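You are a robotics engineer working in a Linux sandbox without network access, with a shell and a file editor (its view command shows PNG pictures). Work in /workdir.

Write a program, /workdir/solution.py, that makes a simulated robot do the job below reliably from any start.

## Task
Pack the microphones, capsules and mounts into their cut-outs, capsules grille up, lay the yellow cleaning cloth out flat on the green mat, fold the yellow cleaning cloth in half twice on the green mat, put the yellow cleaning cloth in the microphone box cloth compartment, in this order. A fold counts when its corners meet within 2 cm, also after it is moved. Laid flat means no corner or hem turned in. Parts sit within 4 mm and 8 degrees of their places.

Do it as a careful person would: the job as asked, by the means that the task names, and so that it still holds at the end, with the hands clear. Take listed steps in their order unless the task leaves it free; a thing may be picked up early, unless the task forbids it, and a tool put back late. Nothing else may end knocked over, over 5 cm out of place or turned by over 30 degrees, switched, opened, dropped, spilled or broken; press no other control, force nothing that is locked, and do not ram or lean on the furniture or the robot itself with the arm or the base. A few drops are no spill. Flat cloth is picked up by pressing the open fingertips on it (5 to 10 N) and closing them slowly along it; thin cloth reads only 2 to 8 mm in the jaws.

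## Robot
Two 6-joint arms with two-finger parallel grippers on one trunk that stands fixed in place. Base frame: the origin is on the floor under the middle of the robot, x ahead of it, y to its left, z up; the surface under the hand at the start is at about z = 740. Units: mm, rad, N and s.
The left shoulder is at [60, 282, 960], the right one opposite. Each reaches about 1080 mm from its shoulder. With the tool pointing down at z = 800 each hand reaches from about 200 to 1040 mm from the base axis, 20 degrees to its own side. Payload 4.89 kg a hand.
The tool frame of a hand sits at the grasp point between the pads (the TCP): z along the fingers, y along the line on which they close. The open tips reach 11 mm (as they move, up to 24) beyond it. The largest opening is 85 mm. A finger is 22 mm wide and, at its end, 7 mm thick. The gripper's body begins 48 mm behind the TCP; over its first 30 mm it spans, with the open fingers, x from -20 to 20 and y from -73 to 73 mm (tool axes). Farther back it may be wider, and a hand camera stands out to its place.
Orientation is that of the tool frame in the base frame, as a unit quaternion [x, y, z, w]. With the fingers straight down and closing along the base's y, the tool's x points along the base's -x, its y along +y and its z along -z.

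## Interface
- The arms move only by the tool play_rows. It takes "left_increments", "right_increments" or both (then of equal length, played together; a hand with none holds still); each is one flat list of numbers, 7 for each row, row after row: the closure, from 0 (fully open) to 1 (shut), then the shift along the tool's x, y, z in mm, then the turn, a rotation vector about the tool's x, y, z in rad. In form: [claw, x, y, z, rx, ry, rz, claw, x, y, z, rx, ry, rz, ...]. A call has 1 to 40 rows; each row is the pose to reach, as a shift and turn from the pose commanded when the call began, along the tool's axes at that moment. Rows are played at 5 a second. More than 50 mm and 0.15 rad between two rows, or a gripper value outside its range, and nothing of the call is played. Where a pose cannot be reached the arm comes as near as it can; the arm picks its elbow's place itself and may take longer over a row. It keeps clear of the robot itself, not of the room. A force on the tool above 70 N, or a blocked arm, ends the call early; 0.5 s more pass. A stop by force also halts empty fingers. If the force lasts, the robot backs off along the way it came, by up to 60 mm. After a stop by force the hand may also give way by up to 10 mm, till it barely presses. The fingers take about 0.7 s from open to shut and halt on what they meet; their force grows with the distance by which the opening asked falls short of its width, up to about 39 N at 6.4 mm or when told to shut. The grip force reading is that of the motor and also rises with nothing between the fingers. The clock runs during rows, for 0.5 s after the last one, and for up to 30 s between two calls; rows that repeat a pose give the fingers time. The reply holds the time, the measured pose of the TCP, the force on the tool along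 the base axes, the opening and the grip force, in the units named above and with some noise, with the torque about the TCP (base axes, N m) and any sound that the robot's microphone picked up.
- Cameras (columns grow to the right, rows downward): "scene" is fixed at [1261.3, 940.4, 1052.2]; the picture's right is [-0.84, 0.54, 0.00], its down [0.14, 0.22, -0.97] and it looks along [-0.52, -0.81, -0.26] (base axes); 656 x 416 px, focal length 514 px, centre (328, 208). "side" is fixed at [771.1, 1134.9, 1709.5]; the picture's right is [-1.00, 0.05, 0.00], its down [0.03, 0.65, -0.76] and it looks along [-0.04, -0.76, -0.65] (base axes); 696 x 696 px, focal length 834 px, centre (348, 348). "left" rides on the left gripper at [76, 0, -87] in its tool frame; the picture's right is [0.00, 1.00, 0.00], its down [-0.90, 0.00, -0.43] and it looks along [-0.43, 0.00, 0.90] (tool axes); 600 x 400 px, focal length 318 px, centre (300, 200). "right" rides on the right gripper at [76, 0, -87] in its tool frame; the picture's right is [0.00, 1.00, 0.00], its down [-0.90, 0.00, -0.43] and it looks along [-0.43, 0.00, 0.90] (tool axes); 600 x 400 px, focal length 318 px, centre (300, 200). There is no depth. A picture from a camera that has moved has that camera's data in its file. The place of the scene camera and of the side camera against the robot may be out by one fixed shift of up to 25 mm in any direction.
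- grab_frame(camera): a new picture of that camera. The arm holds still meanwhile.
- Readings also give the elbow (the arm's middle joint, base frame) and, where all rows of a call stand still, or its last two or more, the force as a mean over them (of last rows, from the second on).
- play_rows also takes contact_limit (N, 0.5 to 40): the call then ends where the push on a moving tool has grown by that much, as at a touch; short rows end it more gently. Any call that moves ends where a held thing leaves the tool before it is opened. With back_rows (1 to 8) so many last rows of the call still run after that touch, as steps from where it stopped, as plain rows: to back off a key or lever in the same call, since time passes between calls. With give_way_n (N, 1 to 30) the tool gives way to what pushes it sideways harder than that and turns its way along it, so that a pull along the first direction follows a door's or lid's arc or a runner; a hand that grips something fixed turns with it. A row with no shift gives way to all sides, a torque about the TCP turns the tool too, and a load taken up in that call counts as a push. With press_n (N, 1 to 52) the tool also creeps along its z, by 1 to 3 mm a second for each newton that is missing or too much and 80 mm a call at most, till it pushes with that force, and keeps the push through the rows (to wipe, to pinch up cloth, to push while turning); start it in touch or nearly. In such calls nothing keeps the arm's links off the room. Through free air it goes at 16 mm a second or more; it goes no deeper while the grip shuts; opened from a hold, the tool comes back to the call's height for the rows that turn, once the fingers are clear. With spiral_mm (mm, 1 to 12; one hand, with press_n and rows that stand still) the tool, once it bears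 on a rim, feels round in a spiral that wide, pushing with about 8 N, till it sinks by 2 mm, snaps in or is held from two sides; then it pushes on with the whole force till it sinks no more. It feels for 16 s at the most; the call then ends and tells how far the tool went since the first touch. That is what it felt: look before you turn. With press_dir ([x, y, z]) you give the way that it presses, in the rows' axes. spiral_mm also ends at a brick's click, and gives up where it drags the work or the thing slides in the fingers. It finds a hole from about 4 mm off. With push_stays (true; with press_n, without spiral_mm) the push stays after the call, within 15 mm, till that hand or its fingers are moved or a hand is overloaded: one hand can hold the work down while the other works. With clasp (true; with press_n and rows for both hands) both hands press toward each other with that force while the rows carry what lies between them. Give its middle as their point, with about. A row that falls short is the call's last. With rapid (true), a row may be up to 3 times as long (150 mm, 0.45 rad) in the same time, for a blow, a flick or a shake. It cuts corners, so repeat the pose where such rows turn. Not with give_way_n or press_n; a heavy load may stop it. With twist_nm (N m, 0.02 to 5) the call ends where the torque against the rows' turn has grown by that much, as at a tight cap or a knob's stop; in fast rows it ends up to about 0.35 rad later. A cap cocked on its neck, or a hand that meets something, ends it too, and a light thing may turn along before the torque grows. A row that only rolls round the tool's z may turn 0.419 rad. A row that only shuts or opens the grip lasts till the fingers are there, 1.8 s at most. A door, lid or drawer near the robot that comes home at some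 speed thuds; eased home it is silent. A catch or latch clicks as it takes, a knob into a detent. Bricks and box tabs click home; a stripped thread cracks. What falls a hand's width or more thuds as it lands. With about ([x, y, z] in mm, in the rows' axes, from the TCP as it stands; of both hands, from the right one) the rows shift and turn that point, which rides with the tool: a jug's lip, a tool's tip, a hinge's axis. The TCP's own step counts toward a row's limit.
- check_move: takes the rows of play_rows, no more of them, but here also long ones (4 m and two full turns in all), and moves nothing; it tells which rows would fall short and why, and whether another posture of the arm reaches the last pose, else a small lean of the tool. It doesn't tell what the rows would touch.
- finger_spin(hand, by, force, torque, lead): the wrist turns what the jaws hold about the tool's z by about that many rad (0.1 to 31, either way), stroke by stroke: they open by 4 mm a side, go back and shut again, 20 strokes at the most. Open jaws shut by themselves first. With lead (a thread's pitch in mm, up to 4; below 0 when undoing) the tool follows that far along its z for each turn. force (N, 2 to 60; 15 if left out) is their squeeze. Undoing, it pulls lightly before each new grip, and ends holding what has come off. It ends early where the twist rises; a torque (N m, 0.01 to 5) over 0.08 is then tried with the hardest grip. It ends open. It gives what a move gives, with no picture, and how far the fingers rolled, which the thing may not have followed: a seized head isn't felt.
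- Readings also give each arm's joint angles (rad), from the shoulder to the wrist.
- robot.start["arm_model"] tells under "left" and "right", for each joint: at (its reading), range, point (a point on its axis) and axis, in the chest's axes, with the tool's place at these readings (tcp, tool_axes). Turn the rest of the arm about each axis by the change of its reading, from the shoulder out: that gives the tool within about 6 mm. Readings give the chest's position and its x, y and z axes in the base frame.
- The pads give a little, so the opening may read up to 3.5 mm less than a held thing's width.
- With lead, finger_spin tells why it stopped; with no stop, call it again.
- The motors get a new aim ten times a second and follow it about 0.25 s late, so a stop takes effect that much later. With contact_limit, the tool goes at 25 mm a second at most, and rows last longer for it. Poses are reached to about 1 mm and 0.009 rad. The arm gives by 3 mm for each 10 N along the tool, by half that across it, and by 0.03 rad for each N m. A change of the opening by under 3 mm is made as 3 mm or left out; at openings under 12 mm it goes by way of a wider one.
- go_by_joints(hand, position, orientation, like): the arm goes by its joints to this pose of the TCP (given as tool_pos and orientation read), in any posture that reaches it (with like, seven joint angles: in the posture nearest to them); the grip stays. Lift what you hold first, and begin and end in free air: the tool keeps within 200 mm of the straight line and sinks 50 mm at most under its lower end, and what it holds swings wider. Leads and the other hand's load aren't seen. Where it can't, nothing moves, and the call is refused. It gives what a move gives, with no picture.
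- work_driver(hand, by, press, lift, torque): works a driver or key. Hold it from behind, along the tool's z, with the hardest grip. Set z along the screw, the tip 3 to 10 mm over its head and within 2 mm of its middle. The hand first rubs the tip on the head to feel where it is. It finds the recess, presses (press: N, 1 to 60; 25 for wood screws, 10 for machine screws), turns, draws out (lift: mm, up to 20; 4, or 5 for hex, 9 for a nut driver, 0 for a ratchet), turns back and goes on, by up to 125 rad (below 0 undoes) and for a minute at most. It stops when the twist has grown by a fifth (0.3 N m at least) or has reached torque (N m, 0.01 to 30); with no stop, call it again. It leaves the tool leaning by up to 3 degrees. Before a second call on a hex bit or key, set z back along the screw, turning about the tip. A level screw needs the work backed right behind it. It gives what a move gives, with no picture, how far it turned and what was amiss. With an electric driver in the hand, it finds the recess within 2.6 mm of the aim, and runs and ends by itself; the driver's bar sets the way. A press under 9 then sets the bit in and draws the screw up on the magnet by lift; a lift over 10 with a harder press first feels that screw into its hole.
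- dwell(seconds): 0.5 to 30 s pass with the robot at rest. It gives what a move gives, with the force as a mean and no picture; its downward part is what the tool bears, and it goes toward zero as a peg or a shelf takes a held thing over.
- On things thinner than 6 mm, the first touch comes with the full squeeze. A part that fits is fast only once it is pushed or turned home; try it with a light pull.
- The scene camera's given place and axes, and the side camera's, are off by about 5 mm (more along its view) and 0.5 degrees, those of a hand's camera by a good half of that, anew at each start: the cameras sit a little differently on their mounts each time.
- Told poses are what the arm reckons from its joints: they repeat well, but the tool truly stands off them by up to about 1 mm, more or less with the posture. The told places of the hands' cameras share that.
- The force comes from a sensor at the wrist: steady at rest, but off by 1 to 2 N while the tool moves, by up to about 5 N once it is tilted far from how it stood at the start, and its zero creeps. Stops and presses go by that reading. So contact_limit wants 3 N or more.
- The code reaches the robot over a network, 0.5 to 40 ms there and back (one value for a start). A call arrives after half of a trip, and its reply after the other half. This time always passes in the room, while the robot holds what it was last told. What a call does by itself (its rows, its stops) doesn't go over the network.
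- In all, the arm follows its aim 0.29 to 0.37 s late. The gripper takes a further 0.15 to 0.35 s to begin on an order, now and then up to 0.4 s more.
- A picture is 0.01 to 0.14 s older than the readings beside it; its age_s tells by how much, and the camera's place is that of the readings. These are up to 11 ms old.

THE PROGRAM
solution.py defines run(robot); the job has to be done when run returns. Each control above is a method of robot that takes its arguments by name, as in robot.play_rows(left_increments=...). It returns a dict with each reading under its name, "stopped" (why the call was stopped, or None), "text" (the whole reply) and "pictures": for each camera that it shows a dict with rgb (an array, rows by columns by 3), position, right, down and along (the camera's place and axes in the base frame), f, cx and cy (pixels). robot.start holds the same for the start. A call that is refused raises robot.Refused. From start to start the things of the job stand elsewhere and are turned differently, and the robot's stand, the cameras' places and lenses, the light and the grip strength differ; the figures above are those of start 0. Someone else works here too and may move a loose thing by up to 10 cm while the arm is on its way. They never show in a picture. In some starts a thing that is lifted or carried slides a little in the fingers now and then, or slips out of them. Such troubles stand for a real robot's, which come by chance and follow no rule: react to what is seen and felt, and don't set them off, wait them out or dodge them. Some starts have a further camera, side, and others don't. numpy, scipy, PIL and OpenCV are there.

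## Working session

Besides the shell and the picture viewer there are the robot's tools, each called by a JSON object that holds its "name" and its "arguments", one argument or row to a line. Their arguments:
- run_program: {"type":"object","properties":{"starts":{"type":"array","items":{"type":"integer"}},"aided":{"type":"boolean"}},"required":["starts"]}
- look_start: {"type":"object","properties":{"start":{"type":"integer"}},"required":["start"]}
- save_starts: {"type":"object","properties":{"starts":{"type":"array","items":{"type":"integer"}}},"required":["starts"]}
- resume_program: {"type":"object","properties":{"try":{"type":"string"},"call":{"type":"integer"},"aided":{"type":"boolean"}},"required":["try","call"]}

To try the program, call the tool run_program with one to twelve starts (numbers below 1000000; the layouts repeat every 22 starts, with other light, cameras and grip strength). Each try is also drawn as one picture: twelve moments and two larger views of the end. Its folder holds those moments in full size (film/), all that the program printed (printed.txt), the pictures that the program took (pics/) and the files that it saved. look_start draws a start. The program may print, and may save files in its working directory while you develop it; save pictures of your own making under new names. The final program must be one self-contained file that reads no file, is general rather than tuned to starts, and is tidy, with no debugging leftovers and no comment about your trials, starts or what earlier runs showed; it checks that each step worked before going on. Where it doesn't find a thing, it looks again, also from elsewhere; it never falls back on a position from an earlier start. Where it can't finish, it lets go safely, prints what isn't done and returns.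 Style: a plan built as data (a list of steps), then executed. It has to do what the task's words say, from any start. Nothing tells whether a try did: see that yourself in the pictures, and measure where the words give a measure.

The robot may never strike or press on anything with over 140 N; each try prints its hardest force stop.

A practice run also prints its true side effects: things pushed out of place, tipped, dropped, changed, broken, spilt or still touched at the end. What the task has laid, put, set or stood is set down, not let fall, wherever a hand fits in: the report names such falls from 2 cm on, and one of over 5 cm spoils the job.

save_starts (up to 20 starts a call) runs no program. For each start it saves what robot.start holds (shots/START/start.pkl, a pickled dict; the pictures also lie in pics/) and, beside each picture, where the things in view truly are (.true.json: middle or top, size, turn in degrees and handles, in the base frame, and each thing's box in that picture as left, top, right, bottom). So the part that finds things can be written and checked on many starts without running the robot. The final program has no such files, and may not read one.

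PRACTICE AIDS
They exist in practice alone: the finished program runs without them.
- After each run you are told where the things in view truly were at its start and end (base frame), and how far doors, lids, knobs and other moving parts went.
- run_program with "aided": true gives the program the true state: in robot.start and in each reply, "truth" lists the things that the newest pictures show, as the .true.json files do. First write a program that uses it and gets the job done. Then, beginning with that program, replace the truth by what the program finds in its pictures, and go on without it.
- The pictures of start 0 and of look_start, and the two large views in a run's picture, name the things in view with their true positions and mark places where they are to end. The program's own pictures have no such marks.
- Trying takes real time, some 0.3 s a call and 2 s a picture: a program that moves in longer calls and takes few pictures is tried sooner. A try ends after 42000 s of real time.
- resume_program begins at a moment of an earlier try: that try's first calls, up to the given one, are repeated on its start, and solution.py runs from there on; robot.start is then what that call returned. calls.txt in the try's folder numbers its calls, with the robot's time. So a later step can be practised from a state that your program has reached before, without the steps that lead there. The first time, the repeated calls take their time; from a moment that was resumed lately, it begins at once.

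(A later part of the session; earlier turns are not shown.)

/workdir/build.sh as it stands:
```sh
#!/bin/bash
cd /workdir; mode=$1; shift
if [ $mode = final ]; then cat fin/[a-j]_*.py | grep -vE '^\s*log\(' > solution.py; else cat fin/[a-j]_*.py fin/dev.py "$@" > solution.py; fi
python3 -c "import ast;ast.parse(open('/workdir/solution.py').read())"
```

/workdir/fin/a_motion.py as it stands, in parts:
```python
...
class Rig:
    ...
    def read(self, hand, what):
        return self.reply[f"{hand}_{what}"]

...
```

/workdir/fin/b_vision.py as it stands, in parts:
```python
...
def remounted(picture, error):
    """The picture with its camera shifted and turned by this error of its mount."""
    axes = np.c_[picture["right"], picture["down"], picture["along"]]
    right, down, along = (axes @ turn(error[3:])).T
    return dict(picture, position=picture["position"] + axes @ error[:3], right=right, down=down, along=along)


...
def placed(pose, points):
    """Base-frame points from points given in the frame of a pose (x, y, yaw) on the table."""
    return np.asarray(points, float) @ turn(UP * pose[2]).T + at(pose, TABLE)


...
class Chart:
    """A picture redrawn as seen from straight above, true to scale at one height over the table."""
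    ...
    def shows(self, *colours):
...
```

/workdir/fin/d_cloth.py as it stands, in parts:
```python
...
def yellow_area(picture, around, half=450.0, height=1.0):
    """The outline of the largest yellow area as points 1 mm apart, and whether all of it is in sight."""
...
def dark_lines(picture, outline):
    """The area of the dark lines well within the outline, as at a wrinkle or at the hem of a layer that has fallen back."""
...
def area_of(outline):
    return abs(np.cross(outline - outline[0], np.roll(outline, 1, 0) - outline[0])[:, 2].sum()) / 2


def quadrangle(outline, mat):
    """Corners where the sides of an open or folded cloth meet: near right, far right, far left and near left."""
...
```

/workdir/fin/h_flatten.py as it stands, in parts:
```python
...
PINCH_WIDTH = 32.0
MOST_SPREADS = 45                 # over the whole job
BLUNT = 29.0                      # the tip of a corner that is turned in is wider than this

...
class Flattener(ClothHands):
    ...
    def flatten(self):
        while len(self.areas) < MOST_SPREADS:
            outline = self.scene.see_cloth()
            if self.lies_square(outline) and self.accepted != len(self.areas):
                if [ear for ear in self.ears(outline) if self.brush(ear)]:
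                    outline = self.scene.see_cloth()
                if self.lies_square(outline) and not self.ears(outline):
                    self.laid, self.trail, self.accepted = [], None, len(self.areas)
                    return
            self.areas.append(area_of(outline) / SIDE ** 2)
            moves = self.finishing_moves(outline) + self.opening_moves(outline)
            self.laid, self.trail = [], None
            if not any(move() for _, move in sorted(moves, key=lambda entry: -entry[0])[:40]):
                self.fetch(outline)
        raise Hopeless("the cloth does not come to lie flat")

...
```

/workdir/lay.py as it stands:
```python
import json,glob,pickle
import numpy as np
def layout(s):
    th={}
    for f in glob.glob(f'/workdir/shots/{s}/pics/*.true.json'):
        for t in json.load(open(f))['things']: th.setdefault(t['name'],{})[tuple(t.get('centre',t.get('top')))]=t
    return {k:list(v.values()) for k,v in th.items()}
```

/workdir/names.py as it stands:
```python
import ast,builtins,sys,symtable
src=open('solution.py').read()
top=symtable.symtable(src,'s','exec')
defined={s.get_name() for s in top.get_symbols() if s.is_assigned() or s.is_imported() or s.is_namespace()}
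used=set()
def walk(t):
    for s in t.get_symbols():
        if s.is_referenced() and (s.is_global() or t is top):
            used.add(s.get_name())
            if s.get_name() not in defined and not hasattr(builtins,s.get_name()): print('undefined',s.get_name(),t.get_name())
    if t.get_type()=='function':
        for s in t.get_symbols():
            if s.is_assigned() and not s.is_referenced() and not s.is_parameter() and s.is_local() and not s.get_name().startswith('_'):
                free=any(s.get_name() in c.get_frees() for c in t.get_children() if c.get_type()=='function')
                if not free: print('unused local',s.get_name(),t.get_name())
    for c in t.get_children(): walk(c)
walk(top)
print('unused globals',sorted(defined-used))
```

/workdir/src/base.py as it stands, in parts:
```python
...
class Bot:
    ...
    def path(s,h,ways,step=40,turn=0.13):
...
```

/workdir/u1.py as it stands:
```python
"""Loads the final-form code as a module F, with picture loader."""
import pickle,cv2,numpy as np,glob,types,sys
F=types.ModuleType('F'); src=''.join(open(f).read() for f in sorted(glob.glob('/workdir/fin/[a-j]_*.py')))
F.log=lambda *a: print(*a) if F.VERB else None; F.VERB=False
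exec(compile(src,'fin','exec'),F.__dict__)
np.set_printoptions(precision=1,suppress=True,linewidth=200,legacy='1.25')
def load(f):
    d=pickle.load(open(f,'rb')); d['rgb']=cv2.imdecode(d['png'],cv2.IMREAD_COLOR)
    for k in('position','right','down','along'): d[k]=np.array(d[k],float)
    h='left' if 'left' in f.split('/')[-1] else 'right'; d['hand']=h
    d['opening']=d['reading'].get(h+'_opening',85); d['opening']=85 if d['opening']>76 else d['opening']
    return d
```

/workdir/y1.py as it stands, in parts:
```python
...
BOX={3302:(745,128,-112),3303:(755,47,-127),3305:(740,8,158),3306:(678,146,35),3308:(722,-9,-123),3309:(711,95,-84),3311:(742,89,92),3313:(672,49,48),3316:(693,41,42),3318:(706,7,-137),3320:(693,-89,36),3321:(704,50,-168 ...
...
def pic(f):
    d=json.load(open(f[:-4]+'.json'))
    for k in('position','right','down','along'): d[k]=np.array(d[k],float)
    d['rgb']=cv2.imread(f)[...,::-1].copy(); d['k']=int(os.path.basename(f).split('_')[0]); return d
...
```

```bash
cd /workdir; python3 - <<'E'
p='fin/h_flatten.py'; s=open(p).read()
s=s.replace("MOST_SPREADS = 45                 # over the whole job\n","PATIENCE = 2100.0                 # after so many seconds on the robot's clock the cloth is not laid out anew\n")
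s=s.replace("while len(self.areas) < MOST_SPREADS:","while self.rig.reply[\"time\"] < PATIENCE:")
open(p,'w').write(s)
E
grep -n "MOST_SPREADS\|PATIENCE" fin/*.py z3.py; python3 -c "
import pickle; s=pickle.load(open('shots/3/start.pkl','rb')); print(list(s), s['time'])"; grep -n '"time"\|time=' fake2.py fake.py | head; cat fin/f_pack.py
```

```text
fin/h_flatten.py:6:PATIENCE = 2100.0                 # after so many seconds on the robot's clock the cloth is not laid out anew
fin/h_flatten.py:41:        while self.rig.reply["time"] < PATIENCE:
['stopped', 'text', 'time', 'left_tool_pos', 'left_orientation', 'left_force', 'left_ft_torque', 'left_opening', 'left_grip_force', 'left_joint angles', 'left_elbow', 'right_tool_pos', 'right_orientation', 'right_force', 'right_ft_torque', 'right_opening', 'right_grip_force', 'right_joint angles', 'right_elbow', 'chest position', 'chest axes', 'pictures', 'arm_model'] 0.0


# ---------------------------------------------------------------- packing

GRIP_HEIGHT = {"microphone": 8.0, "capsule": 13.0, "mount": 15.5}     # fingertips over the part's underside
GRIP_WIDTH = {"microphone": 20.0, "capsule": 21.0, "mount": 12.0}
CARRY = 46.0                      # a carried part's underside over the table
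LEAST_ROOM = 2.5                  # for the fingers beside a part
PROBES = [(0, 0), (1, 0), (-1, 0), (0, 1), (0, -1), (1, 1), (-1, -1), (1, -1), (-1, 1), (2, 0), (-2, 0), (0, 2), (0, -2)]
UNTIPPED = [(lean, lean) for lean in sorted(np.arange(-0.5, 0.51, 0.05), key=abs)]      # the hand's leans, first and last
TIPPED = {0.0: [(-0.79, 0.52)], np.pi: [(0.52, -0.79)]}                                 # by its yaw against the part's
QUARTERS = [(-55, 15), (55, 15), (55, -95), (-55, -95), (55, 110), (-55, 110)]          # of the box, for closer looks

Grasp = namedtuple("Grasp", "hand yaw last_yaw lean last_lean shift")


def width_of(part):
    return GRIP_WIDTH[part.kind] if part.stands else part.size[1]


def fingertips(part, grasp):
    """The pose in which the fingertips take the part; one that has fallen, low down and near its foot."""
    x, z = (0.0, GRIP_HEIGHT[part.kind]) if part.stands else (9.5 - part.size[0] / 2, 2.0)
    tip = placed(part.pose, [x, 0, part.level + z + 11 * abs(np.sin(grasp.lean))])
    return tip + grasp.shift * heading(grasp.yaw), tool_down(grasp.yaw, grasp.lean)


class Packer:
    """Moves the parts into their cut-outs, and the box over the table."""

    def __init__(self, scene):
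        self.scene, self.rig, self.arms = scene, scene.rig, scene.arms
        self.home = None

    def cut_out(self, kind, index):
        return cut_out(self.scene.box, kind, index)

    def parts_in(self, picture):
        return find_parts(picture, self.scene.box, self.scene.packed)

    def free_spot(self, part, others):
        """The pose on the compartment's floor with the most room round the part; a fallen one points to the nearer arm."""
        box, reach = self.scene.box, max(part.size[0] / 2 - 17, 0)
        spots = placed(box, [[(x + share * reach, y, 0) for share in (0, -1, -0.5, 0.5, 1)]
                             for x in range(-90, 91, 10) for y in range(-10, 141, 10)])
        rooms = np.min([-clearance(spots, compartment_of(box), COMPARTMENT_HALF)] + [gap_to(other, spots) for other in others], axis=(0, 2))
        arm = self.arms[self.scene.nearer_hand(box)]
        spot = spots[np.argmax(np.minimum(rooms, 55) - 0.05 * np.linalg.norm(spots[:, 0] - arm.base, axis=1)), 0]
        return np.r_[spot[:2], box[2] if part.stands else arm.bearing(spot) + np.pi]

    def room(self, points, others):
        """The least gap between these points and the walls and parts that reach up to them."""
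        box = self.scene.box
        x, y, z = within(box, points).T
        solids = [(gap_to(other, points), other.level + other.size[2]) for other in others]
        solids += [(abs(clearance(points, box, np.add(INNER_HALF, 3))) - 3, RIM),
                   (np.where(abs(x) < INNER_HALF[0], abs(y - DIVIDER) - 3, np.inf), RIM)]
        return min(np.min(gaps[z < top + 1], initial=20.0) for gaps, top in solids)

    def finger_room(self, part, grasp, others):
        """The gap that is left beside the fingers when they touch the part."""
        tip, axes = fingertips(part, grasp)
        corners = [(x, side * (width_of(part) / 2 + 9.5 - z / 10), z) for x in (-11, 0, 11) for side in (-1, 1) for z in (0, -12, -24)]
        return self.room(tip + corners @ axes.T, others)

    def plan_grasp(self, part, goal, others):
        """The best way to take the part to the goal. A microphone keeps the way that its head points; a fallen part is tipped up."""
        circle_of_yaws, sides = np.radians(np.arange(0, 360, 15)), (0.0, np.pi)
        if not part.stands:
            ways = [(part.pose[2] + side, yaw, TIPPED[side], 0.0) for side in sides for yaw in circle_of_yaws]
            ways += [(part.pose[2] + side, goal[2] + side, UNTIPPED, 12.0) for side in sides]
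        elif part.kind == "capsule":
            ways = [(yaw, yaw + more, UNTIPPED, 0.0) for yaw in circle_of_yaws for more in (0.0, 0.5, -0.5, 1.0, -1.0)]
        else:
            ways = [(part.pose[2] + first, goal[2] + second, UNTIPPED, 0.0) for first in sides for second in sides]
        tips, choices = (at(part.pose, TABLE + 16), at(goal, TABLE + 16)), []
        for (hand, arm), (*yaws, options, cost) in itertools.product(self.arms.items(), ways):
            leans = next((leans for leans in options if all(arm.reaches(tip + UP * rise, tool_down(yaw, lean), 6.0)
                                                            for tip, yaw, lean in zip(tips, yaws, leans) for rise in (0, 60))), None)
            if leans is None:
                continue
            rolls = [arm.posture(tip, tool_down(yaw, lean))[1] for tip, yaw, lean in zip(tips, yaws, leans)]
            cost += (6 * abs(leans[0]) + 0.5 * abs(rolls[1] - rolls[0]) + 0.1 * np.abs(rolls).sum() + 0.1 * (hand == "right")
                     + 0.8 * (hand not in self.scene.errors) + 5.0 * (part.kind == "microphone" and np.cos(yaws[1] - yaws[0]) < 0))
            for shift in (0.0, 22.0, -22.0) if part.kind == "microphone" else (0.0,):
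                grasp = Grasp(hand, *yaws, *leans, shift)
                room = self.finger_room(part, grasp, others)
                choices.append((cost + 0.1 * abs(shift) + 0.5 * max(0.0, 8.0 - room) + 30 * (room < LEAST_ROOM), grasp))
        if not choices:
            raise Halt(f"the {part.kind} is out of reach")
        return min(choices)[1]

    def seated(self, picture, kind, index):
        """Whether the picture shows the part's top just where it is when the part sits in this cut-out."""
        goal = self.cut_out(kind, index)
        pose, share, _ = fit_outline([picture], top_outline(kind, FLOOR), goal, (4, 3, 2))
        marks = {"microphone": [(x, 0) for x in range(-40, 41, 10)], "mount": [(0, 0), (2, 0), (-2, 0)],
                 "capsule": [9.6 * heading(angle)[:2] for angle in np.arange(12) * np.pi / 6]}[kind]
        top = project(picture, placed(pose, [[(*mark, FLOOR + SIZES[kind][2]) for mark in marks]]))
        foam = project(picture, placed(self.scene.box, [[(x, -103.5, FOAM) for x in range(-100, 101, 10)]]))
        red = picture["rgb"][..., 0].astype(np.float32)
        glow = np.median(sample(red, top)) / np.median(sample(red, foam)[in_sight(picture, foam)])
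        log("seated?", kind, index, (pose - goal)[:2], round(share, 2), round(glow, 2))
        ends_blurred = kind == "microphone" and picture["position"][2] > TABLE + 260
        return np.linalg.norm((pose - goal)[:2]) < 2.5 and (share > (0.55 if kind == "microphone" else 0.6) or ends_blurred) and glow > 1.3

    def search(self, kind, index, attempt):
        """The loose part of this kind that is nearest to its cut-out, or None; the other parts; and whether it was examined."""
        scene, goal = self.scene, self.cut_out(kind, index)
        looks = [partial(scene.inspect, attempt)] + [partial(self.look_closely, placed(scene.box, [*spot, 0]), 260) for spot in QUARTERS]
        for look in looks:
            parts = self.parts_in(look())
            for part in sorted(parts[len(scene.packed):], key=lambda part: np.linalg.norm((part.pose - goal)[:2])):
                others = [other for other in parts if other is not part]
                if part.kind != kind:
                    continue
                if not attempt and part.stands and clearance(at(part.pose, 0), compartment_of(scene.box), COMPARTMENT_HALF) < 0:
                    return part, others, False
                part, others = self.examine(part, others)
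                if part:
                    return part, others, True
        return None, [], False

    def look_closely(self, point, height):
        hand = self.scene.nearer_hand(point)
        self.scene.calibrate(hand)
        return self.scene.look(hand, point, height)

    def examine(self, part, others):
        """The part as a close look from above shows it, standing or fallen, or None; and the other parts."""
        picture = self.look_closely(part.pose, 200)
        seen = self.parts_in(picture)[len(self.scene.packed):]
        found = next((each for each in seen if each.kind == part.kind and np.linalg.norm((each.pose - part.pose)[:2]) < 20), None)
        if found is None:
            return None, others
        others = [each for each in others + seen if gap_to(found, at(each.pose, 0)) > 4]
        if part.kind == "mount":
            return examine_mount(picture, found), others
        return (found if found.stands else examine_capsule(picture, found)), others

    def pack(self, kind, index):
        """Brings a part into this cut-out. After a failed try it looks closer; what has fallen is stood up, what is hemmed in is nudged."""
        tried = []
        while (kind, index) not in self.scene.packed:
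            part, others, examined = self.search(kind, index, len(tried))
            if part is None or len(tried) == 14:
                raise Halt(f"no {kind} goes into this cut-out" if part else f"no loose {kind} is to be seen")
            tried.append(part.pose)
            goal = self.cut_out(kind, index) if part.stands else self.free_spot(part, others)
            grasp = self.plan_grasp(part, goal, others)
            stuck = sum(np.linalg.norm((pose - part.pose)[:2]) < 3 for pose in tried) % 3 == 0
            log("PART", kind, within(self.scene.box, at(part.pose, 0))[:2], round(np.degrees(wrap(part.pose[2] - self.scene.box[2]))), part.level, part.size, part.stands, np.round([*grasp[1:], self.finger_room(part, grasp, others)], 2).tolist())
            if stuck or self.finger_room(part, grasp, others) < LEAST_ROOM:
                self.nudge(part, others)
            elif part.stands:
                self.transfer(part, index, others, examined)
            elif self.take(part, grasp, others):
                self.set_down(grasp, goal)

    def check(self):
        """Looks whether all parts still sit in their cut-outs; those that don't count as unpacked again."""
        doubtful = set(self.scene.packed)
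        for attempt in range(4):
            picture = self.scene.inspect(attempt)
            doubtful = {place for place in doubtful if not self.seated(picture, *place)}
            if not doubtful:
                return
        self.scene.packed -= doubtful
        raise Halt("a part has left its cut-out")

    def transfer(self, part, index, others, examined):
        """One try at bringing the part into its cut-out. If it doesn't go in, it is set down where there is room."""
        kind, scene = part.kind, self.scene
        places = [(kind, each) for each in (0, 1) if np.linalg.norm((part.pose - self.cut_out(kind, each))[:2]) < 3.5]
        for _ in range(3):
            grasp = self.plan_grasp(part, self.cut_out(kind, index), others)
            scene.calibrate(grasp.hand)
            scene.go(grasp.hand, at(part.pose, TABLE + HOVER + part.level - FLOOR), tool_down(grasp.yaw, grasp.lean))
            picture = scene.picture(grasp.hand)
            if not scene.track_box(picture):
                return
            if places and self.seated(picture, *places[0]):
                return scene.packed.update(places)
            near = [seen.pose for seen in self.parts_in(picture) if seen.kind == kind and seen.stands
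                    and np.linalg.norm((seen.pose - part.pose)[:2]) < (3 if examined else 15)] + [part.pose] * examined
            if not near:
                return
            twist = 0.0 if kind == "capsule" else wrap(near[0][2] - part.pose[2], np.pi)
            part, grasp = part._replace(pose=np.r_[near[0][:2], part.pose[2] + twist]), grasp._replace(yaw=grasp.yaw + twist)
            if abs(twist) < 0.15:
                break
        hand, arm, last_yaw = grasp.hand, self.arms[grasp.hand], grasp.last_yaw - scene.box[2]
        if not self.take(part, grasp, others):
            return
        ahead, grip = heading(grasp.yaw) @ (arm.tip - at(part.pose, 0)), arm.tip[2] - TABLE - part.level

        def seat(height):
            yaw = last_yaw + scene.box[2]
            return at(self.cut_out(kind, index), TABLE + height + grip) + ahead * heading(yaw), tool_down(yaw, grasp.lean)

        stopped = self.rig.move(step=22, hold=2, **{hand: [(at(arm.tip, TABLE + CARRY + grip),), seat(CARRY)]})
        if self.rig.read(hand, "opening") < GRIP_WIDTH[kind] - 5:
            log("lost it")
            return self.let_go(hand, 30.0)
        if stopped or not (scene.track_box(scene.picture(hand))
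                           and self.insert(hand, *seat(FLOOR), max(0.0, FOAM - FLOOR + 0.5 - GRIP_HEIGHT[kind]))):
            log("put back")
            return self.set_down(grasp, self.free_spot(part, others))
        self.let_go(hand, GRIP_WIDTH[kind] + 9)
        scene.go(hand, at(self.cut_out(kind, index), TABLE + HOVER), arm.axes)
        picture = scene.picture(hand)
        if scene.track_box(picture) and self.seated(picture, kind, index):
            scene.packed.add((kind, index))

    def take(self, part, grasp, others):
        (tip, axes), room = fingertips(part, grasp), self.finger_room(part, grasp, others)
        if not part.stands:
            self.scene.go(grasp.hand, at(tip, TABLE + HOVER), axes)
        log("grasp", part.kind, grasp.hand, np.degrees([grasp.yaw, grasp.lean]), round(room, 1), within(self.scene.box, tip))
        return self.grasp(grasp.hand, tip, axes, width_of(part) + np.clip(1.2 * room, 3.5, 16), width_of(part))

    def grasp(self, hand, tip, axes, opening, width):
        """Comes down from above, at most to the first touch, and shuts the fingers; True if they then hold a thing of this width."""
        rig, arm = self.rig, self.arms[hand]
        must(rig.move(step=8, hold=1, **{hand: [(at(tip, max(tip[2] + 29, TABLE + 52)), axes, opening)]}))
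        arm.sync(rig.reply)
        rig.move(hold=1, options={"contact_limit": 5}, **{hand: [(tip, axes)]})
        if arm.tip[2] < tip[2] + 11:
            rig.move(**{hand: [(None, None, 0.0)]})
            arm.sync(rig.reply)
            if abs(rig.read(hand, "opening") - width) < 2.5:
                return True
        self.let_go(hand, opening)
        return False

    def set_down(self, grasp, spot):
        """Sets the held part down on this spot of the compartment's floor, by touch."""
        hand, axes = grasp.hand, tool_down(grasp.last_yaw, grasp.last_lean)
        arm, opening = self.arms[hand], self.rig.read(hand, "opening")
        spot = at(spot, TABLE + FLOOR) + grasp.shift * heading(grasp.last_yaw)
        self.rig.move(step=22, **{hand: [(at(arm.tip, TABLE + 70),), (at(spot, TABLE + 70), axes), (spot + UP * 36,)]})
        self.rig.move(step=2, options={"contact_limit": 4}, **{hand: [(spot + UP * (1 + 11 * abs(np.sin(grasp.last_lean))),)]})
        self.let_go(hand, opening + 12)

    def nudge(self, part, others):
        """Strokes the part's top with the shut fingertips, so that it rolls or slides away from what is nearest to it."""
        half = np.divide(part.size[:2], 2)
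        outline = placed(part.pose, [(x, y, part.level + 5) for x in np.linspace(-half[0], half[0], 9) for y in (-half[1], half[1])])
        ways = [heading(part.pose[2] + angle) for angle in np.radians([90, -90, 60, -60, 120, -120, 30, -30, 150, -150, 0, 180])]
        way = max(ways, key=lambda way: sum(self.room(outline + step * way, others) for step in (3, 8)))
        hand, top = self.scene.nearer_hand(part.pose), at(part.pose, TABLE + 62) + 2 * way
        arm = self.arms[hand]
        log("NUDGE", within(self.scene.box, top), round(np.degrees(wrap(angle_of(way) - self.scene.box[2]))))
        self.scene.go(hand, top, tool_down(arm.bearing(top) + wrap(angle_of(way) - arm.bearing(top), np.pi)), 0.0)
        if self.rig.move(step=2, options={"contact_limit": 3}, **{hand: [(at(top, TABLE + part.level + 12),)]}):
            self.rig.move(step=3, **{hand: [(arm.tip + 16 * way - 1.5 * UP,), (arm.tip + 28 * way + UP,)]})
        self.let_go(hand, 0.0)

    def insert(self, hand, tip, axes, shy):
        """Lowers the held part into its cut-out, feeling round for it; tells whether it went in."""
        arm, depth = self.arms[hand], FOAM - FLOOR
        self.rig.move(step=10, hold=2, options={"contact_limit": 5}, **{hand: [(tip + UP * (depth + 4), axes)]})
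        arm.sync(self.rig.reply)
        for x, y in PROBES:
            goal = tip + 0.9 * (x * unit(at(axes[:, 0], 0)) + y * axes[:, 1])
            if x or y:
                self.rig.move(hold=1, **{hand: [(arm.tip + UP * 2.5,), (at(goal, arm.tip[2] + 2.5), axes)]})
            self.rig.move(step=1.2, options={"contact_limit": 3.5}, **{hand: [(at(goal, arm.tip[2] - 0.5), axes), (goal + UP * shy,)]})
            log("probe", x, y, np.array(self.rig.read(hand, "tool_pos")) + TIP * axes[:, 2] - tip, self.rig.read(hand, "ft_torque"))
            if arm.tip[2] - tip[2] < depth - 3.5:
                return True
        return False

    def let_go(self, hand, opening):
        arm = self.arms[hand]
        self.rig.move(**{hand: [(None, None, opening)]})
        self.rig.move(step=15, **{hand: [(at(arm.tip, max(arm.tip[2], TABLE + 55)),)]})

    # ------------------------------------------------------------ moving the box

    def parking(self):
        """The nearest pose for the box, over bare table, that leaves the mat free and the compartment within reach."""
        scene, bare = self.scene, False
        for y in (-500, -230):
            chart, seen = bare_table(scene.look("right", scene.on_mat(100, y), 520, scene.mat[2] + np.pi / 2), scene.mat, scene.box)
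            bare = bare | seen
        solid = ndimage.binary_opening(~bare, np.ones((2, 1))) | ndimage.binary_opening(~bare, np.ones((1, 2)))
        room = np.float32(chart.scale * ndimage.distance_transform_edt(~ndimage.binary_propagation(solid, mask=~bare)))
        rim = np.array(rectangle((0, 0), BOX_HALF, 0, 25, (0, 0), "red"))[:, :3] * [1, 1, 0]
        shifts = np.array([scene.on_mat(x, y) - scene.on_mat(0, 0) for x in range(-300, 451, 15) for y in range(-330, 100, 8)])

        def swept(points, twist, share=1.0):
            return placed(scene.box + [0, 0, twist], points) + share * shifts[:, None]

        def crowding(rims, margin):
            return 20 * np.maximum(margin - sample(room, chart.cell(rims)), 0).sum(1)

        choices = []
        for twist in np.radians(np.arange(-90, 91, 5)):
            turning = [placed(scene.box + [0, 0, share * twist], rim) for share in (0.25, 0.5, 0.75, 1.0)]
            cost = (np.linalg.norm(shifts, axis=1) + 200 * abs(twist) + crowding(turning, 7).sum()
                    + sum(crowding(swept(rim, twist, share), margin) for share, margin in ((0.33, 9), (0.67, 14), (1.0, 14))))
            x, y, _ = np.moveaxis(within(scene.mat, swept(rim, twist)), 2, 0)
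            cost += 10 * np.maximum(np.minimum(y + 238, 250 - x), 0).max(1)
            middle = swept([[0, COMPARTMENT, 0]], twist)[:, 0, :2]
            cost += 3 * sum(np.maximum(np.linalg.norm(middle - self.arms[hand].base[:2], axis=1) - reach, 0)
                            for hand, reach in zip(HANDS, (740, 820)))
            choices.append((cost.min(), *shifts[cost.argmin(), :2], twist))
        log("parking", within(scene.mat, at(scene.box + min(choices)[1:], 0))[:2], np.array(min(choices)) * [1, 1, 1, 57.3])
        return scene.box + min(choices)[1:]

    def slide_box(self, goal, tolerance, turn_first):
        """Slides the box by its divider to this pose; it is turned on the spot, before or after that."""
        scene = self.scene

        def pose(box):
            return placed(box, [0, DIVIDER, FOAM + 2.5 + 11 * abs(np.sin(lean))]), tool_down(box[2] + side, lean)

        for attempt in range(6):
            scene.inspect(attempt)
            goal = np.r_[goal[:2], scene.box[2] + wrap(goal[2] - scene.box[2])]
            log("box miss", np.linalg.norm((goal - scene.box)[:2]), np.degrees(goal[2] - scene.box[2]))
            if np.linalg.norm((goal - scene.box)[:2]) + 150 * abs(goal[2] - scene.box[2]) < tolerance:
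                return
            between = np.r_[scene.box[:2], goal[2]] if turn_first else np.r_[goal[:2], scene.box[2]]
            path, choices = np.r_[np.linspace(scene.box, between, 4), np.linspace(between, goal, 4)[1:]], []
            for (hand, arm), side, lean in itertools.product(self.arms.items(), (0, np.pi), np.arange(-0.5, 0.51, 0.05)):
                poses = [pose(box) for box in path]
                rolls = np.array([arm.posture(*each)[1] for each in poses])
                if np.ptp(rolls) < 2.5 and all(arm.reaches(tip + UP * rise, axes, 6) for tip, axes in poses for rise in (0, 55)):
                    choices.append((6 * abs(lean) + 0.1 * abs(rolls).max() + 0.8 * (hand not in scene.errors), hand, side, lean))
            if not choices:
                break
            _, hand, side, lean = min(choices)
            tip, axes = pose(scene.box)
            scene.go(hand, at(tip, TABLE + HOVER), axes)
            if hand in scene.errors and not scene.track_box(scene.picture(hand)):
                continue
            if self.grasp(hand, *pose(scene.box), 24.0, 4.5):
                self.rig.move(step=12, hold=1, **{hand: [pose(box) for box in path[1:]]})
                scene.box = goal
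                self.let_go(hand, 24.0)
        raise Halt("the box does not come to its place")

    def park_box(self):
        self.scene.inspect()
        if self.home is None:
            self.home = self.scene.box
        self.slide_box(self.parking(), 15.0, True)

    def return_box(self):
        if self.home is not None:
            self.slide_box(self.home, 8.0, False)
```

```bash
cd /workdir; while pgrep -f fake6.py >/dev/null; do sleep 2; done; tail -n +11 /tmp/fake6.out | cut -c1-300; grep -n "def reply\|def play_rows\|dict(" fake.py fake2.py | head
```

```text
10 t=318 cpu=54 parking [ 115.8 -364.7] [288.9 -91.9 -91.9  40. ]; edge -213.0; DRAW; S-1 -36; S1 0; POSES [0.22, 0.15]; POSES [0.41, 0.6]; POSES [0.12]; POSES [0.19, 0.2]; POSES [0.22, 0.15]; POSES [0.17, 0.43]; STOW 92 180 0.5
11 t=320 cpu=28 parking [ 156.5 -363.4] [ 294.2  -43.  -106.8  -45. ]; edge -213.0; DRAW; S-1 -36; S1 0; POSES [0.22, 0.15]; POSES [0.14, 0.5]; POSES [0.13]; POSES [0.19, 0.2]; POSES [0.19, 0.2]; POSES [0.2, 0.52]; STOW 92 180 0.5
12 t=335 cpu=32 parking [ -16.3 -375.3] [ 309.6 -106.7  -43.2  -50. ]; edge -213.0; DRAW; S-1 -36; S1 0; POSES [0.22, 0.15]; POSES [0.14, 0.5]; POSES [0.13]; POSES [0.19, 0.2]; POSES [0.19, 0.2]; POSES [0.19, 0.2]; POSES [0.2, 0.52]; STOW 95 0 0.5
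13 t=342 cpu=41 parking [  90.3 -369.1] [ 66.5 -24.  -24.    0. ]; edge -213.0; DRAW; S-1 -36; S1 0; POSES [0.22, 0.15]; POSES [0.14, 0.5]; POSES [0.13]; POSES [0.19, 0.2]; POSES [0.19, 0.2]; POSES [0.19, 0.2]; POSES [0.19, 0.2]; POSES [0.2, 0.52]; STOW 93 180 0.5
14 t=311 cpu=39 parking [   6.3 -363.9] [351.8 -96.9 -75.6  60. ]; edge -213.0; DRAW; S-1 -36; S1 0; POSES [0.22, 0.15]; POSES [0.3, 0.5]; POSES [0.12]; POSES [0.22, 0.15]; POSES [0.22, 0.15]; POSES [0.18, 0.34]; STOW 89 0 0.5
15 t=209 cpu=16 parking [  92.9 -368. ] [215.7   0.  -90.   30. ]; edge -213.0; S-1 0; S1 144; S1 0; FAILED fold it in half again the robot's stand leaves the hands no room at the table's edge
16 t=311 cpu=42 parking [  90.6 -365.9] [130.2 -42.4 -84.9   5. ]; edge -213.0; DRAW; S-1 -36; S1 0; POSES [0.22, 0.15]; POSES [0.3, 0.5]; POSES [0.12]; POSES [0.22, 0.15]; POSES [0.22, 0.15]; POSES [0.18, 0.34]; STOW 92 180 0.5
17 t=308 cpu=28 parking [ -45.6 -423.7] [ 220.1 -132.9 -175.4    0. ]; edge -213.0; DRAW; S-1 -36; S1 0; POSES [0.22, 0.15]; POSES [0.3, 0.5]; POSES [0.12]; POSES [0.22, 0.15]; POSES [0.22, 0.15]; POSES [0.18, 0.31]; STOW -5 180 0.5
18 t=330 cpu=36 parking [  54.1 -366.7] [161.4 -82.   45.3   5. ]; edge -213.0; DRAW; S-1 -36; S1 0; POSES [0.22, 0.15]; POSES [0.14, 0.5]; POSES [0.13]; POSES [0.19, 0.2]; POSES [0.19, 0.2]; POSES [0.19, 0.2]; POSES [0.2, 0.52]; STOW 93 0 0.5
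19 t=324 cpu=26 parking [ 113.5 -365.2] [348.1 -48.1 -90.5 -65. ]; edge -213.0; FETCH left; S-1 -36; S1 0; POSES [0.22, 0.15]; POSES [0.14, 0.5]; POSES [0.13]; POSES [0.19, 0.2]; POSES [0.19, 0.2]; POSES [0.23, 0.52]; STOW 92 180 0.5
20 t=308 cpu=42 parking [  87.4 -367.5] [ 92.1 -46.  -24.8  10. ]; edge -213.0; DRAW; S-1 -36; S1 0; POSES [0.22, 0.16]; POSES [0.52, 0.6]; POSES [0.12]; POSES [0.22, 0.16]; POSES [0.22, 0.15]; POSES [0.19, 0.25]; STOW 91 180 0.5
21 t=311 cpu=19 parking [  17.  -367.6] [ 250.1 -106.7  -43.2   35. ]; edge -213.0; DRAW; S-1 -36; S1 0; POSES [0.22, 0.15]; POSES [0.3, 0.5]; POSES [0.12]; POSES [0.22, 0.15]; POSES [0.22, 0.15]; POSES [0.18, 0.34]; STOW 92 0 0.5
All steps are done.
All steps are done.
All steps are done.
All steps are done.
All steps are done.
All steps are done.
All steps are done.
All steps are done.
All steps are done.
All steps are done.
All steps are done.
All steps are done.
All steps are done.
All steps are done.
All steps are done.
All steps are done.
All steps are done.
All steps are done.
fold it in half again: the robot's stand leaves the hands no room at the table's edge
Not done: fold it in half again; turn its corners to the front; put it in its compartment; check the packed parts again
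All steps are done.
All steps are done.
All steps are done.
fake.py:10:        s.start=pickle.load(open(f'/workdir/shots/{n}/start.pkl','rb')); s.T=[t for v in layout(n).values() for t in v]; s.start['truth']=s.T; s.cur=dict(s.start); s.t=0; s.src=dv.load(src); s.z=z
fake.py:11:    def play_rows(s,**kw):
fake.py:12:        r=dict(s.cur); r['pictures']={}
fake.py:23:        p=dict(s.start['pictures'][camera])
fake2.py:8:        s.start=pickle.load(open(f'/workdir/shots/{n}/start.pkl','rb')); L=layout(n); s.T=[t for v in L.values() for t in v]; s.start['truth']=s.T; s.cur=dict(s.start); s.t=0
fake2.py:12:        p=dict(s.start['pictures'].get(camera,s.start['pictures']['scene']))
fake2.py:44:        if kw.get('contact_limit')==3: kw['left_increments']=kw['left_increments'][:21]; return dict(pr(**kw),stopped='touch')
fake2.py:45:        return dict(pr(**kw),stopped=None)
```

```bash
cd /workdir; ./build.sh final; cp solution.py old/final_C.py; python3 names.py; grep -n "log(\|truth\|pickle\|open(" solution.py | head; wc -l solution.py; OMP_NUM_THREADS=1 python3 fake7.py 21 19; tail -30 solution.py
```

```text
unused local masks shows
unused local normal side
unused local radius rings
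unused local sector rings
unused local index rings
unused local outline find_mat
unused local way yellow_area
unused local angle make_room
unused local reach free_spot
unused local x free_spot
unused local y free_spot
unused local picture check
unused local first arcs
unused local last arcs
unused local shares arcs
unused local swings plan
unused local dodges plan
unused local index genexpr
unused local out pinch
unused local swings hoist
unused local out sweep
unused local arm smooth
unused local out smooth
unused local inward set_down
unused local half holds_at
unused local slack spread
unused local y courses
unused local combing courses
unused local run_up courses
unused local end courses
unused local side poses_along
unused local spot slide
unused local axes slide
unused local opening slide
unused local count slide_to_edge
unused local scene scoop
unused local ahead move_toes
unused local toe move_toes
unused local axes move_toes
unused local y layer_hangs
unused local z layer_hangs
unused local shift fold_again
unused local tilt genexpr
unused local scene flip
unused local hinge flip
unused local radius flip
unused local half into_box
unused local middle into_box
unused local let_go run
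unused local failures run
unused globals ['run']
732:    light = cv2.GaussianBlur(np.log(chart.rgb.sum(2) + 10), (0, 0), 1.3)
2155 solution.py
21 t=311 cpu=31 
19 t=324 cpu=29 
All steps are done.
All steps are done.
        step = plan[index]
        try:
            step.action()
            index += 1
        except failures as reason:
            print(f"{step.name}: {reason}")
            tries[index] = 0 if isinstance(reason, Hopeless) else tries[index] - 1
            if tries[index]:
                index = names.index(step.back_to or step.name)
            with suppress(*failures):
                recover()
    return names[index:]


def run(robot):
    scene = Scene(robot)
    packer, flattener, folder = Packer(scene), Flattener(scene), Folder(scene)

    def let_go():
        if scene.edge is None:
            for hand in HANDS:
                packer.let_go(hand, max(scene.arms[hand].opening, 36.0))
        else:
            folder.set_down()

    tidying = [Step("slide the box back", packer.return_box),
               Step("clear the hands", lambda: scene.go("left", *scene.rest_pose("left")))]
    failures = (Halt, robot.Refused, ValueError, IndexError, cv2.error)       # the last three from shapes that can't be fitted
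    undone = [name for plan in (make_plan(scene, packer, flattener, folder), tidying) for name in execute(plan, failures, let_go)]
    print("Not done: " + "; ".join(undone) if undone else "All steps are done.")
```

```bash
cd /workdir; ls /tmp/y_*.pkl | wc -l; cat > y11.py <<'E'
from y1 import *
def two(s):
    d=pickle.load(open(f'/tmp/y_{s}.pkl','rb')); out=[]; wood=[]
    for f in sorted(glob.glob(f'runs/049_start{s}/pics/*_left.png')):
        j=json.load(open(f[:-4]+'.json')); h=j['position'][2]-740
        if int(os.path.basename(f).split('_')[0])<150 or not (285<h<312 or 345<h<372): continue
        p=F.remounted(pic(f),d['err']); o,whole=F.yellow_area(p,F.placed(d['mat'],[-60,-110,0]),height=4.)
        if o is None or not whole: continue
        a=F.area_of(o)/292**2
        if not(.2<a<.3 or .47<a<.56): continue
        q=F.quadrangle(o,d['mat']); out.append(f"{p['k']}:a{a:.2f} d{F.dark_lines(p,o)} g{max(c.gap for c in q):.0f}")
        c=F.Chart(p,d['mat'],300.,0.,3.); w=c.shows('wood'); wood.append(np.median((c.hue[...,1]-c.hue[...,2])[w]))
    return s,round(float(np.mean(wood)),3) if wood else 0,out
if __name__=='__main__':
    with Pool(2) as P:
        for r in P.imap(two,BOX): print(r)
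E
time OMP_NUM_THREADS=1 python3 y11.py; grep -h HANGS runs/050*/log.txt | tr '\n' ' '
```

```text
12
(3302, 0.116, ['522:a0.51 d6 g4', '528:a0.51 d0 g5', '540:a0.27 d0 g4', '545:a0.27 d0 g5', '551:a0.26 d0 g3'])
(3303, 0.103, ['581:a0.52 d0 g6', '588:a0.51 d0 g8', '594:a0.51 d0 g9', '605:a0.26 d0 g8', '610:a0.26 d2 g9', '617:a0.26 d8 g7'])
(3305, 0.113, ['519:a0.52 d0 g6', '708:a0.52 d37 g10', '715:a0.51 d0 g8', '726:a0.27 d0 g3', '731:a0.27 d0 g4', '737:a0.26 d0 g5'])
(3306, 0.095, ['265:a0.52 d0 g5', '272:a0.50 d0 g6', '284:a0.26 d0 g5', '290:a0.26 d0 g5', '296:a0.26 d0 g6'])
(3308, 0.106, ['695:a0.52 d0 g5', '701:a0.50 d0 g5', '712:a0.26 d8 g3', '717:a0.26 d48 g2', '723:a0.25 d17 g4'])
(3309, 0.112, ['635:a0.51 d0 g9', '641:a0.50 d0 g6', '652:a0.26 d0 g5', '657:a0.26 d0 g5', '663:a0.26 d0 g6'])
(3311, 0.11, ['601:a0.52 d37 g19', '655:a0.52 d0 g8', '661:a0.51 d0 g8', '672:a0.26 d30 g5', '678:a0.26 d54 g5', '684:a0.26 d4 g7'])
(3313, 0.099, ['280:a0.52 d0 g6', '287:a0.51 d0 g4', '299:a0.26 d0 g4', '304:a0.26 d0 g4', '311:a0.26 d0 g4'])
(3316, 0, [])
(3318, 0.103, ['370:a0.52 d1 g11', '376:a0.50 d0 g11', '388:a0.26 d89 g8', '393:a0.26 d89 g9', '399:a0.26 d51 g9'])
(3320, 0.111, ['448:a0.52 d0 g5', '454:a0.51 d0 g4', '466:a0.26 d0 g7', '471:a0.26 d0 g6', '477:a0.26 d0 g6'])
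(3321, 0.092, ['365:a0.51 d16 g9', '372:a0.50 d0 g9', '383:a0.26 d114 g7', '388:a0.26 d137 g6', '395:a0.26 d40 g6'])
HANGS [0.1, 0.11, 0.14] HANGS [0.1, 0.11, 0.15] HANGS [0.1, 0.12, 0.12] HANGS [0.1, 0.12, 0.13] HANGS [0.1, 0.12, 0.12] HANGS [0.1, 0.12, 0.12] HANGS [0.08, 0.1, 0.11] HANGS [0.08, 0.1, 0.1] HANGS [0.1, 0.12, 0.13] HANGS [0.1, 0.12, 0.14] HANGS [0.11, 0.13, 0.15] HANGS [0.11, 0.13, 0.16] HANGS [0.11, 0.13, 0.14] HANGS [0.11, 0.12, 0.14] HANGS [0.1, 0.11, 0.12] HANGS [0.1, 0.11, 0.12] HANGS [0.11, 0.12, 0.13] HANGS [0.11, 0.12, 0.13] HANGS [0.11, 0.12, 0.14] HANGS [0.11, 0.12, 0.13] HANGS [0.09, 0.11, 0.13] HANGS [0.09, 0.1, 0.12] 
real	0m20.904s
user	0m30.125s
sys	0m1.800s
```

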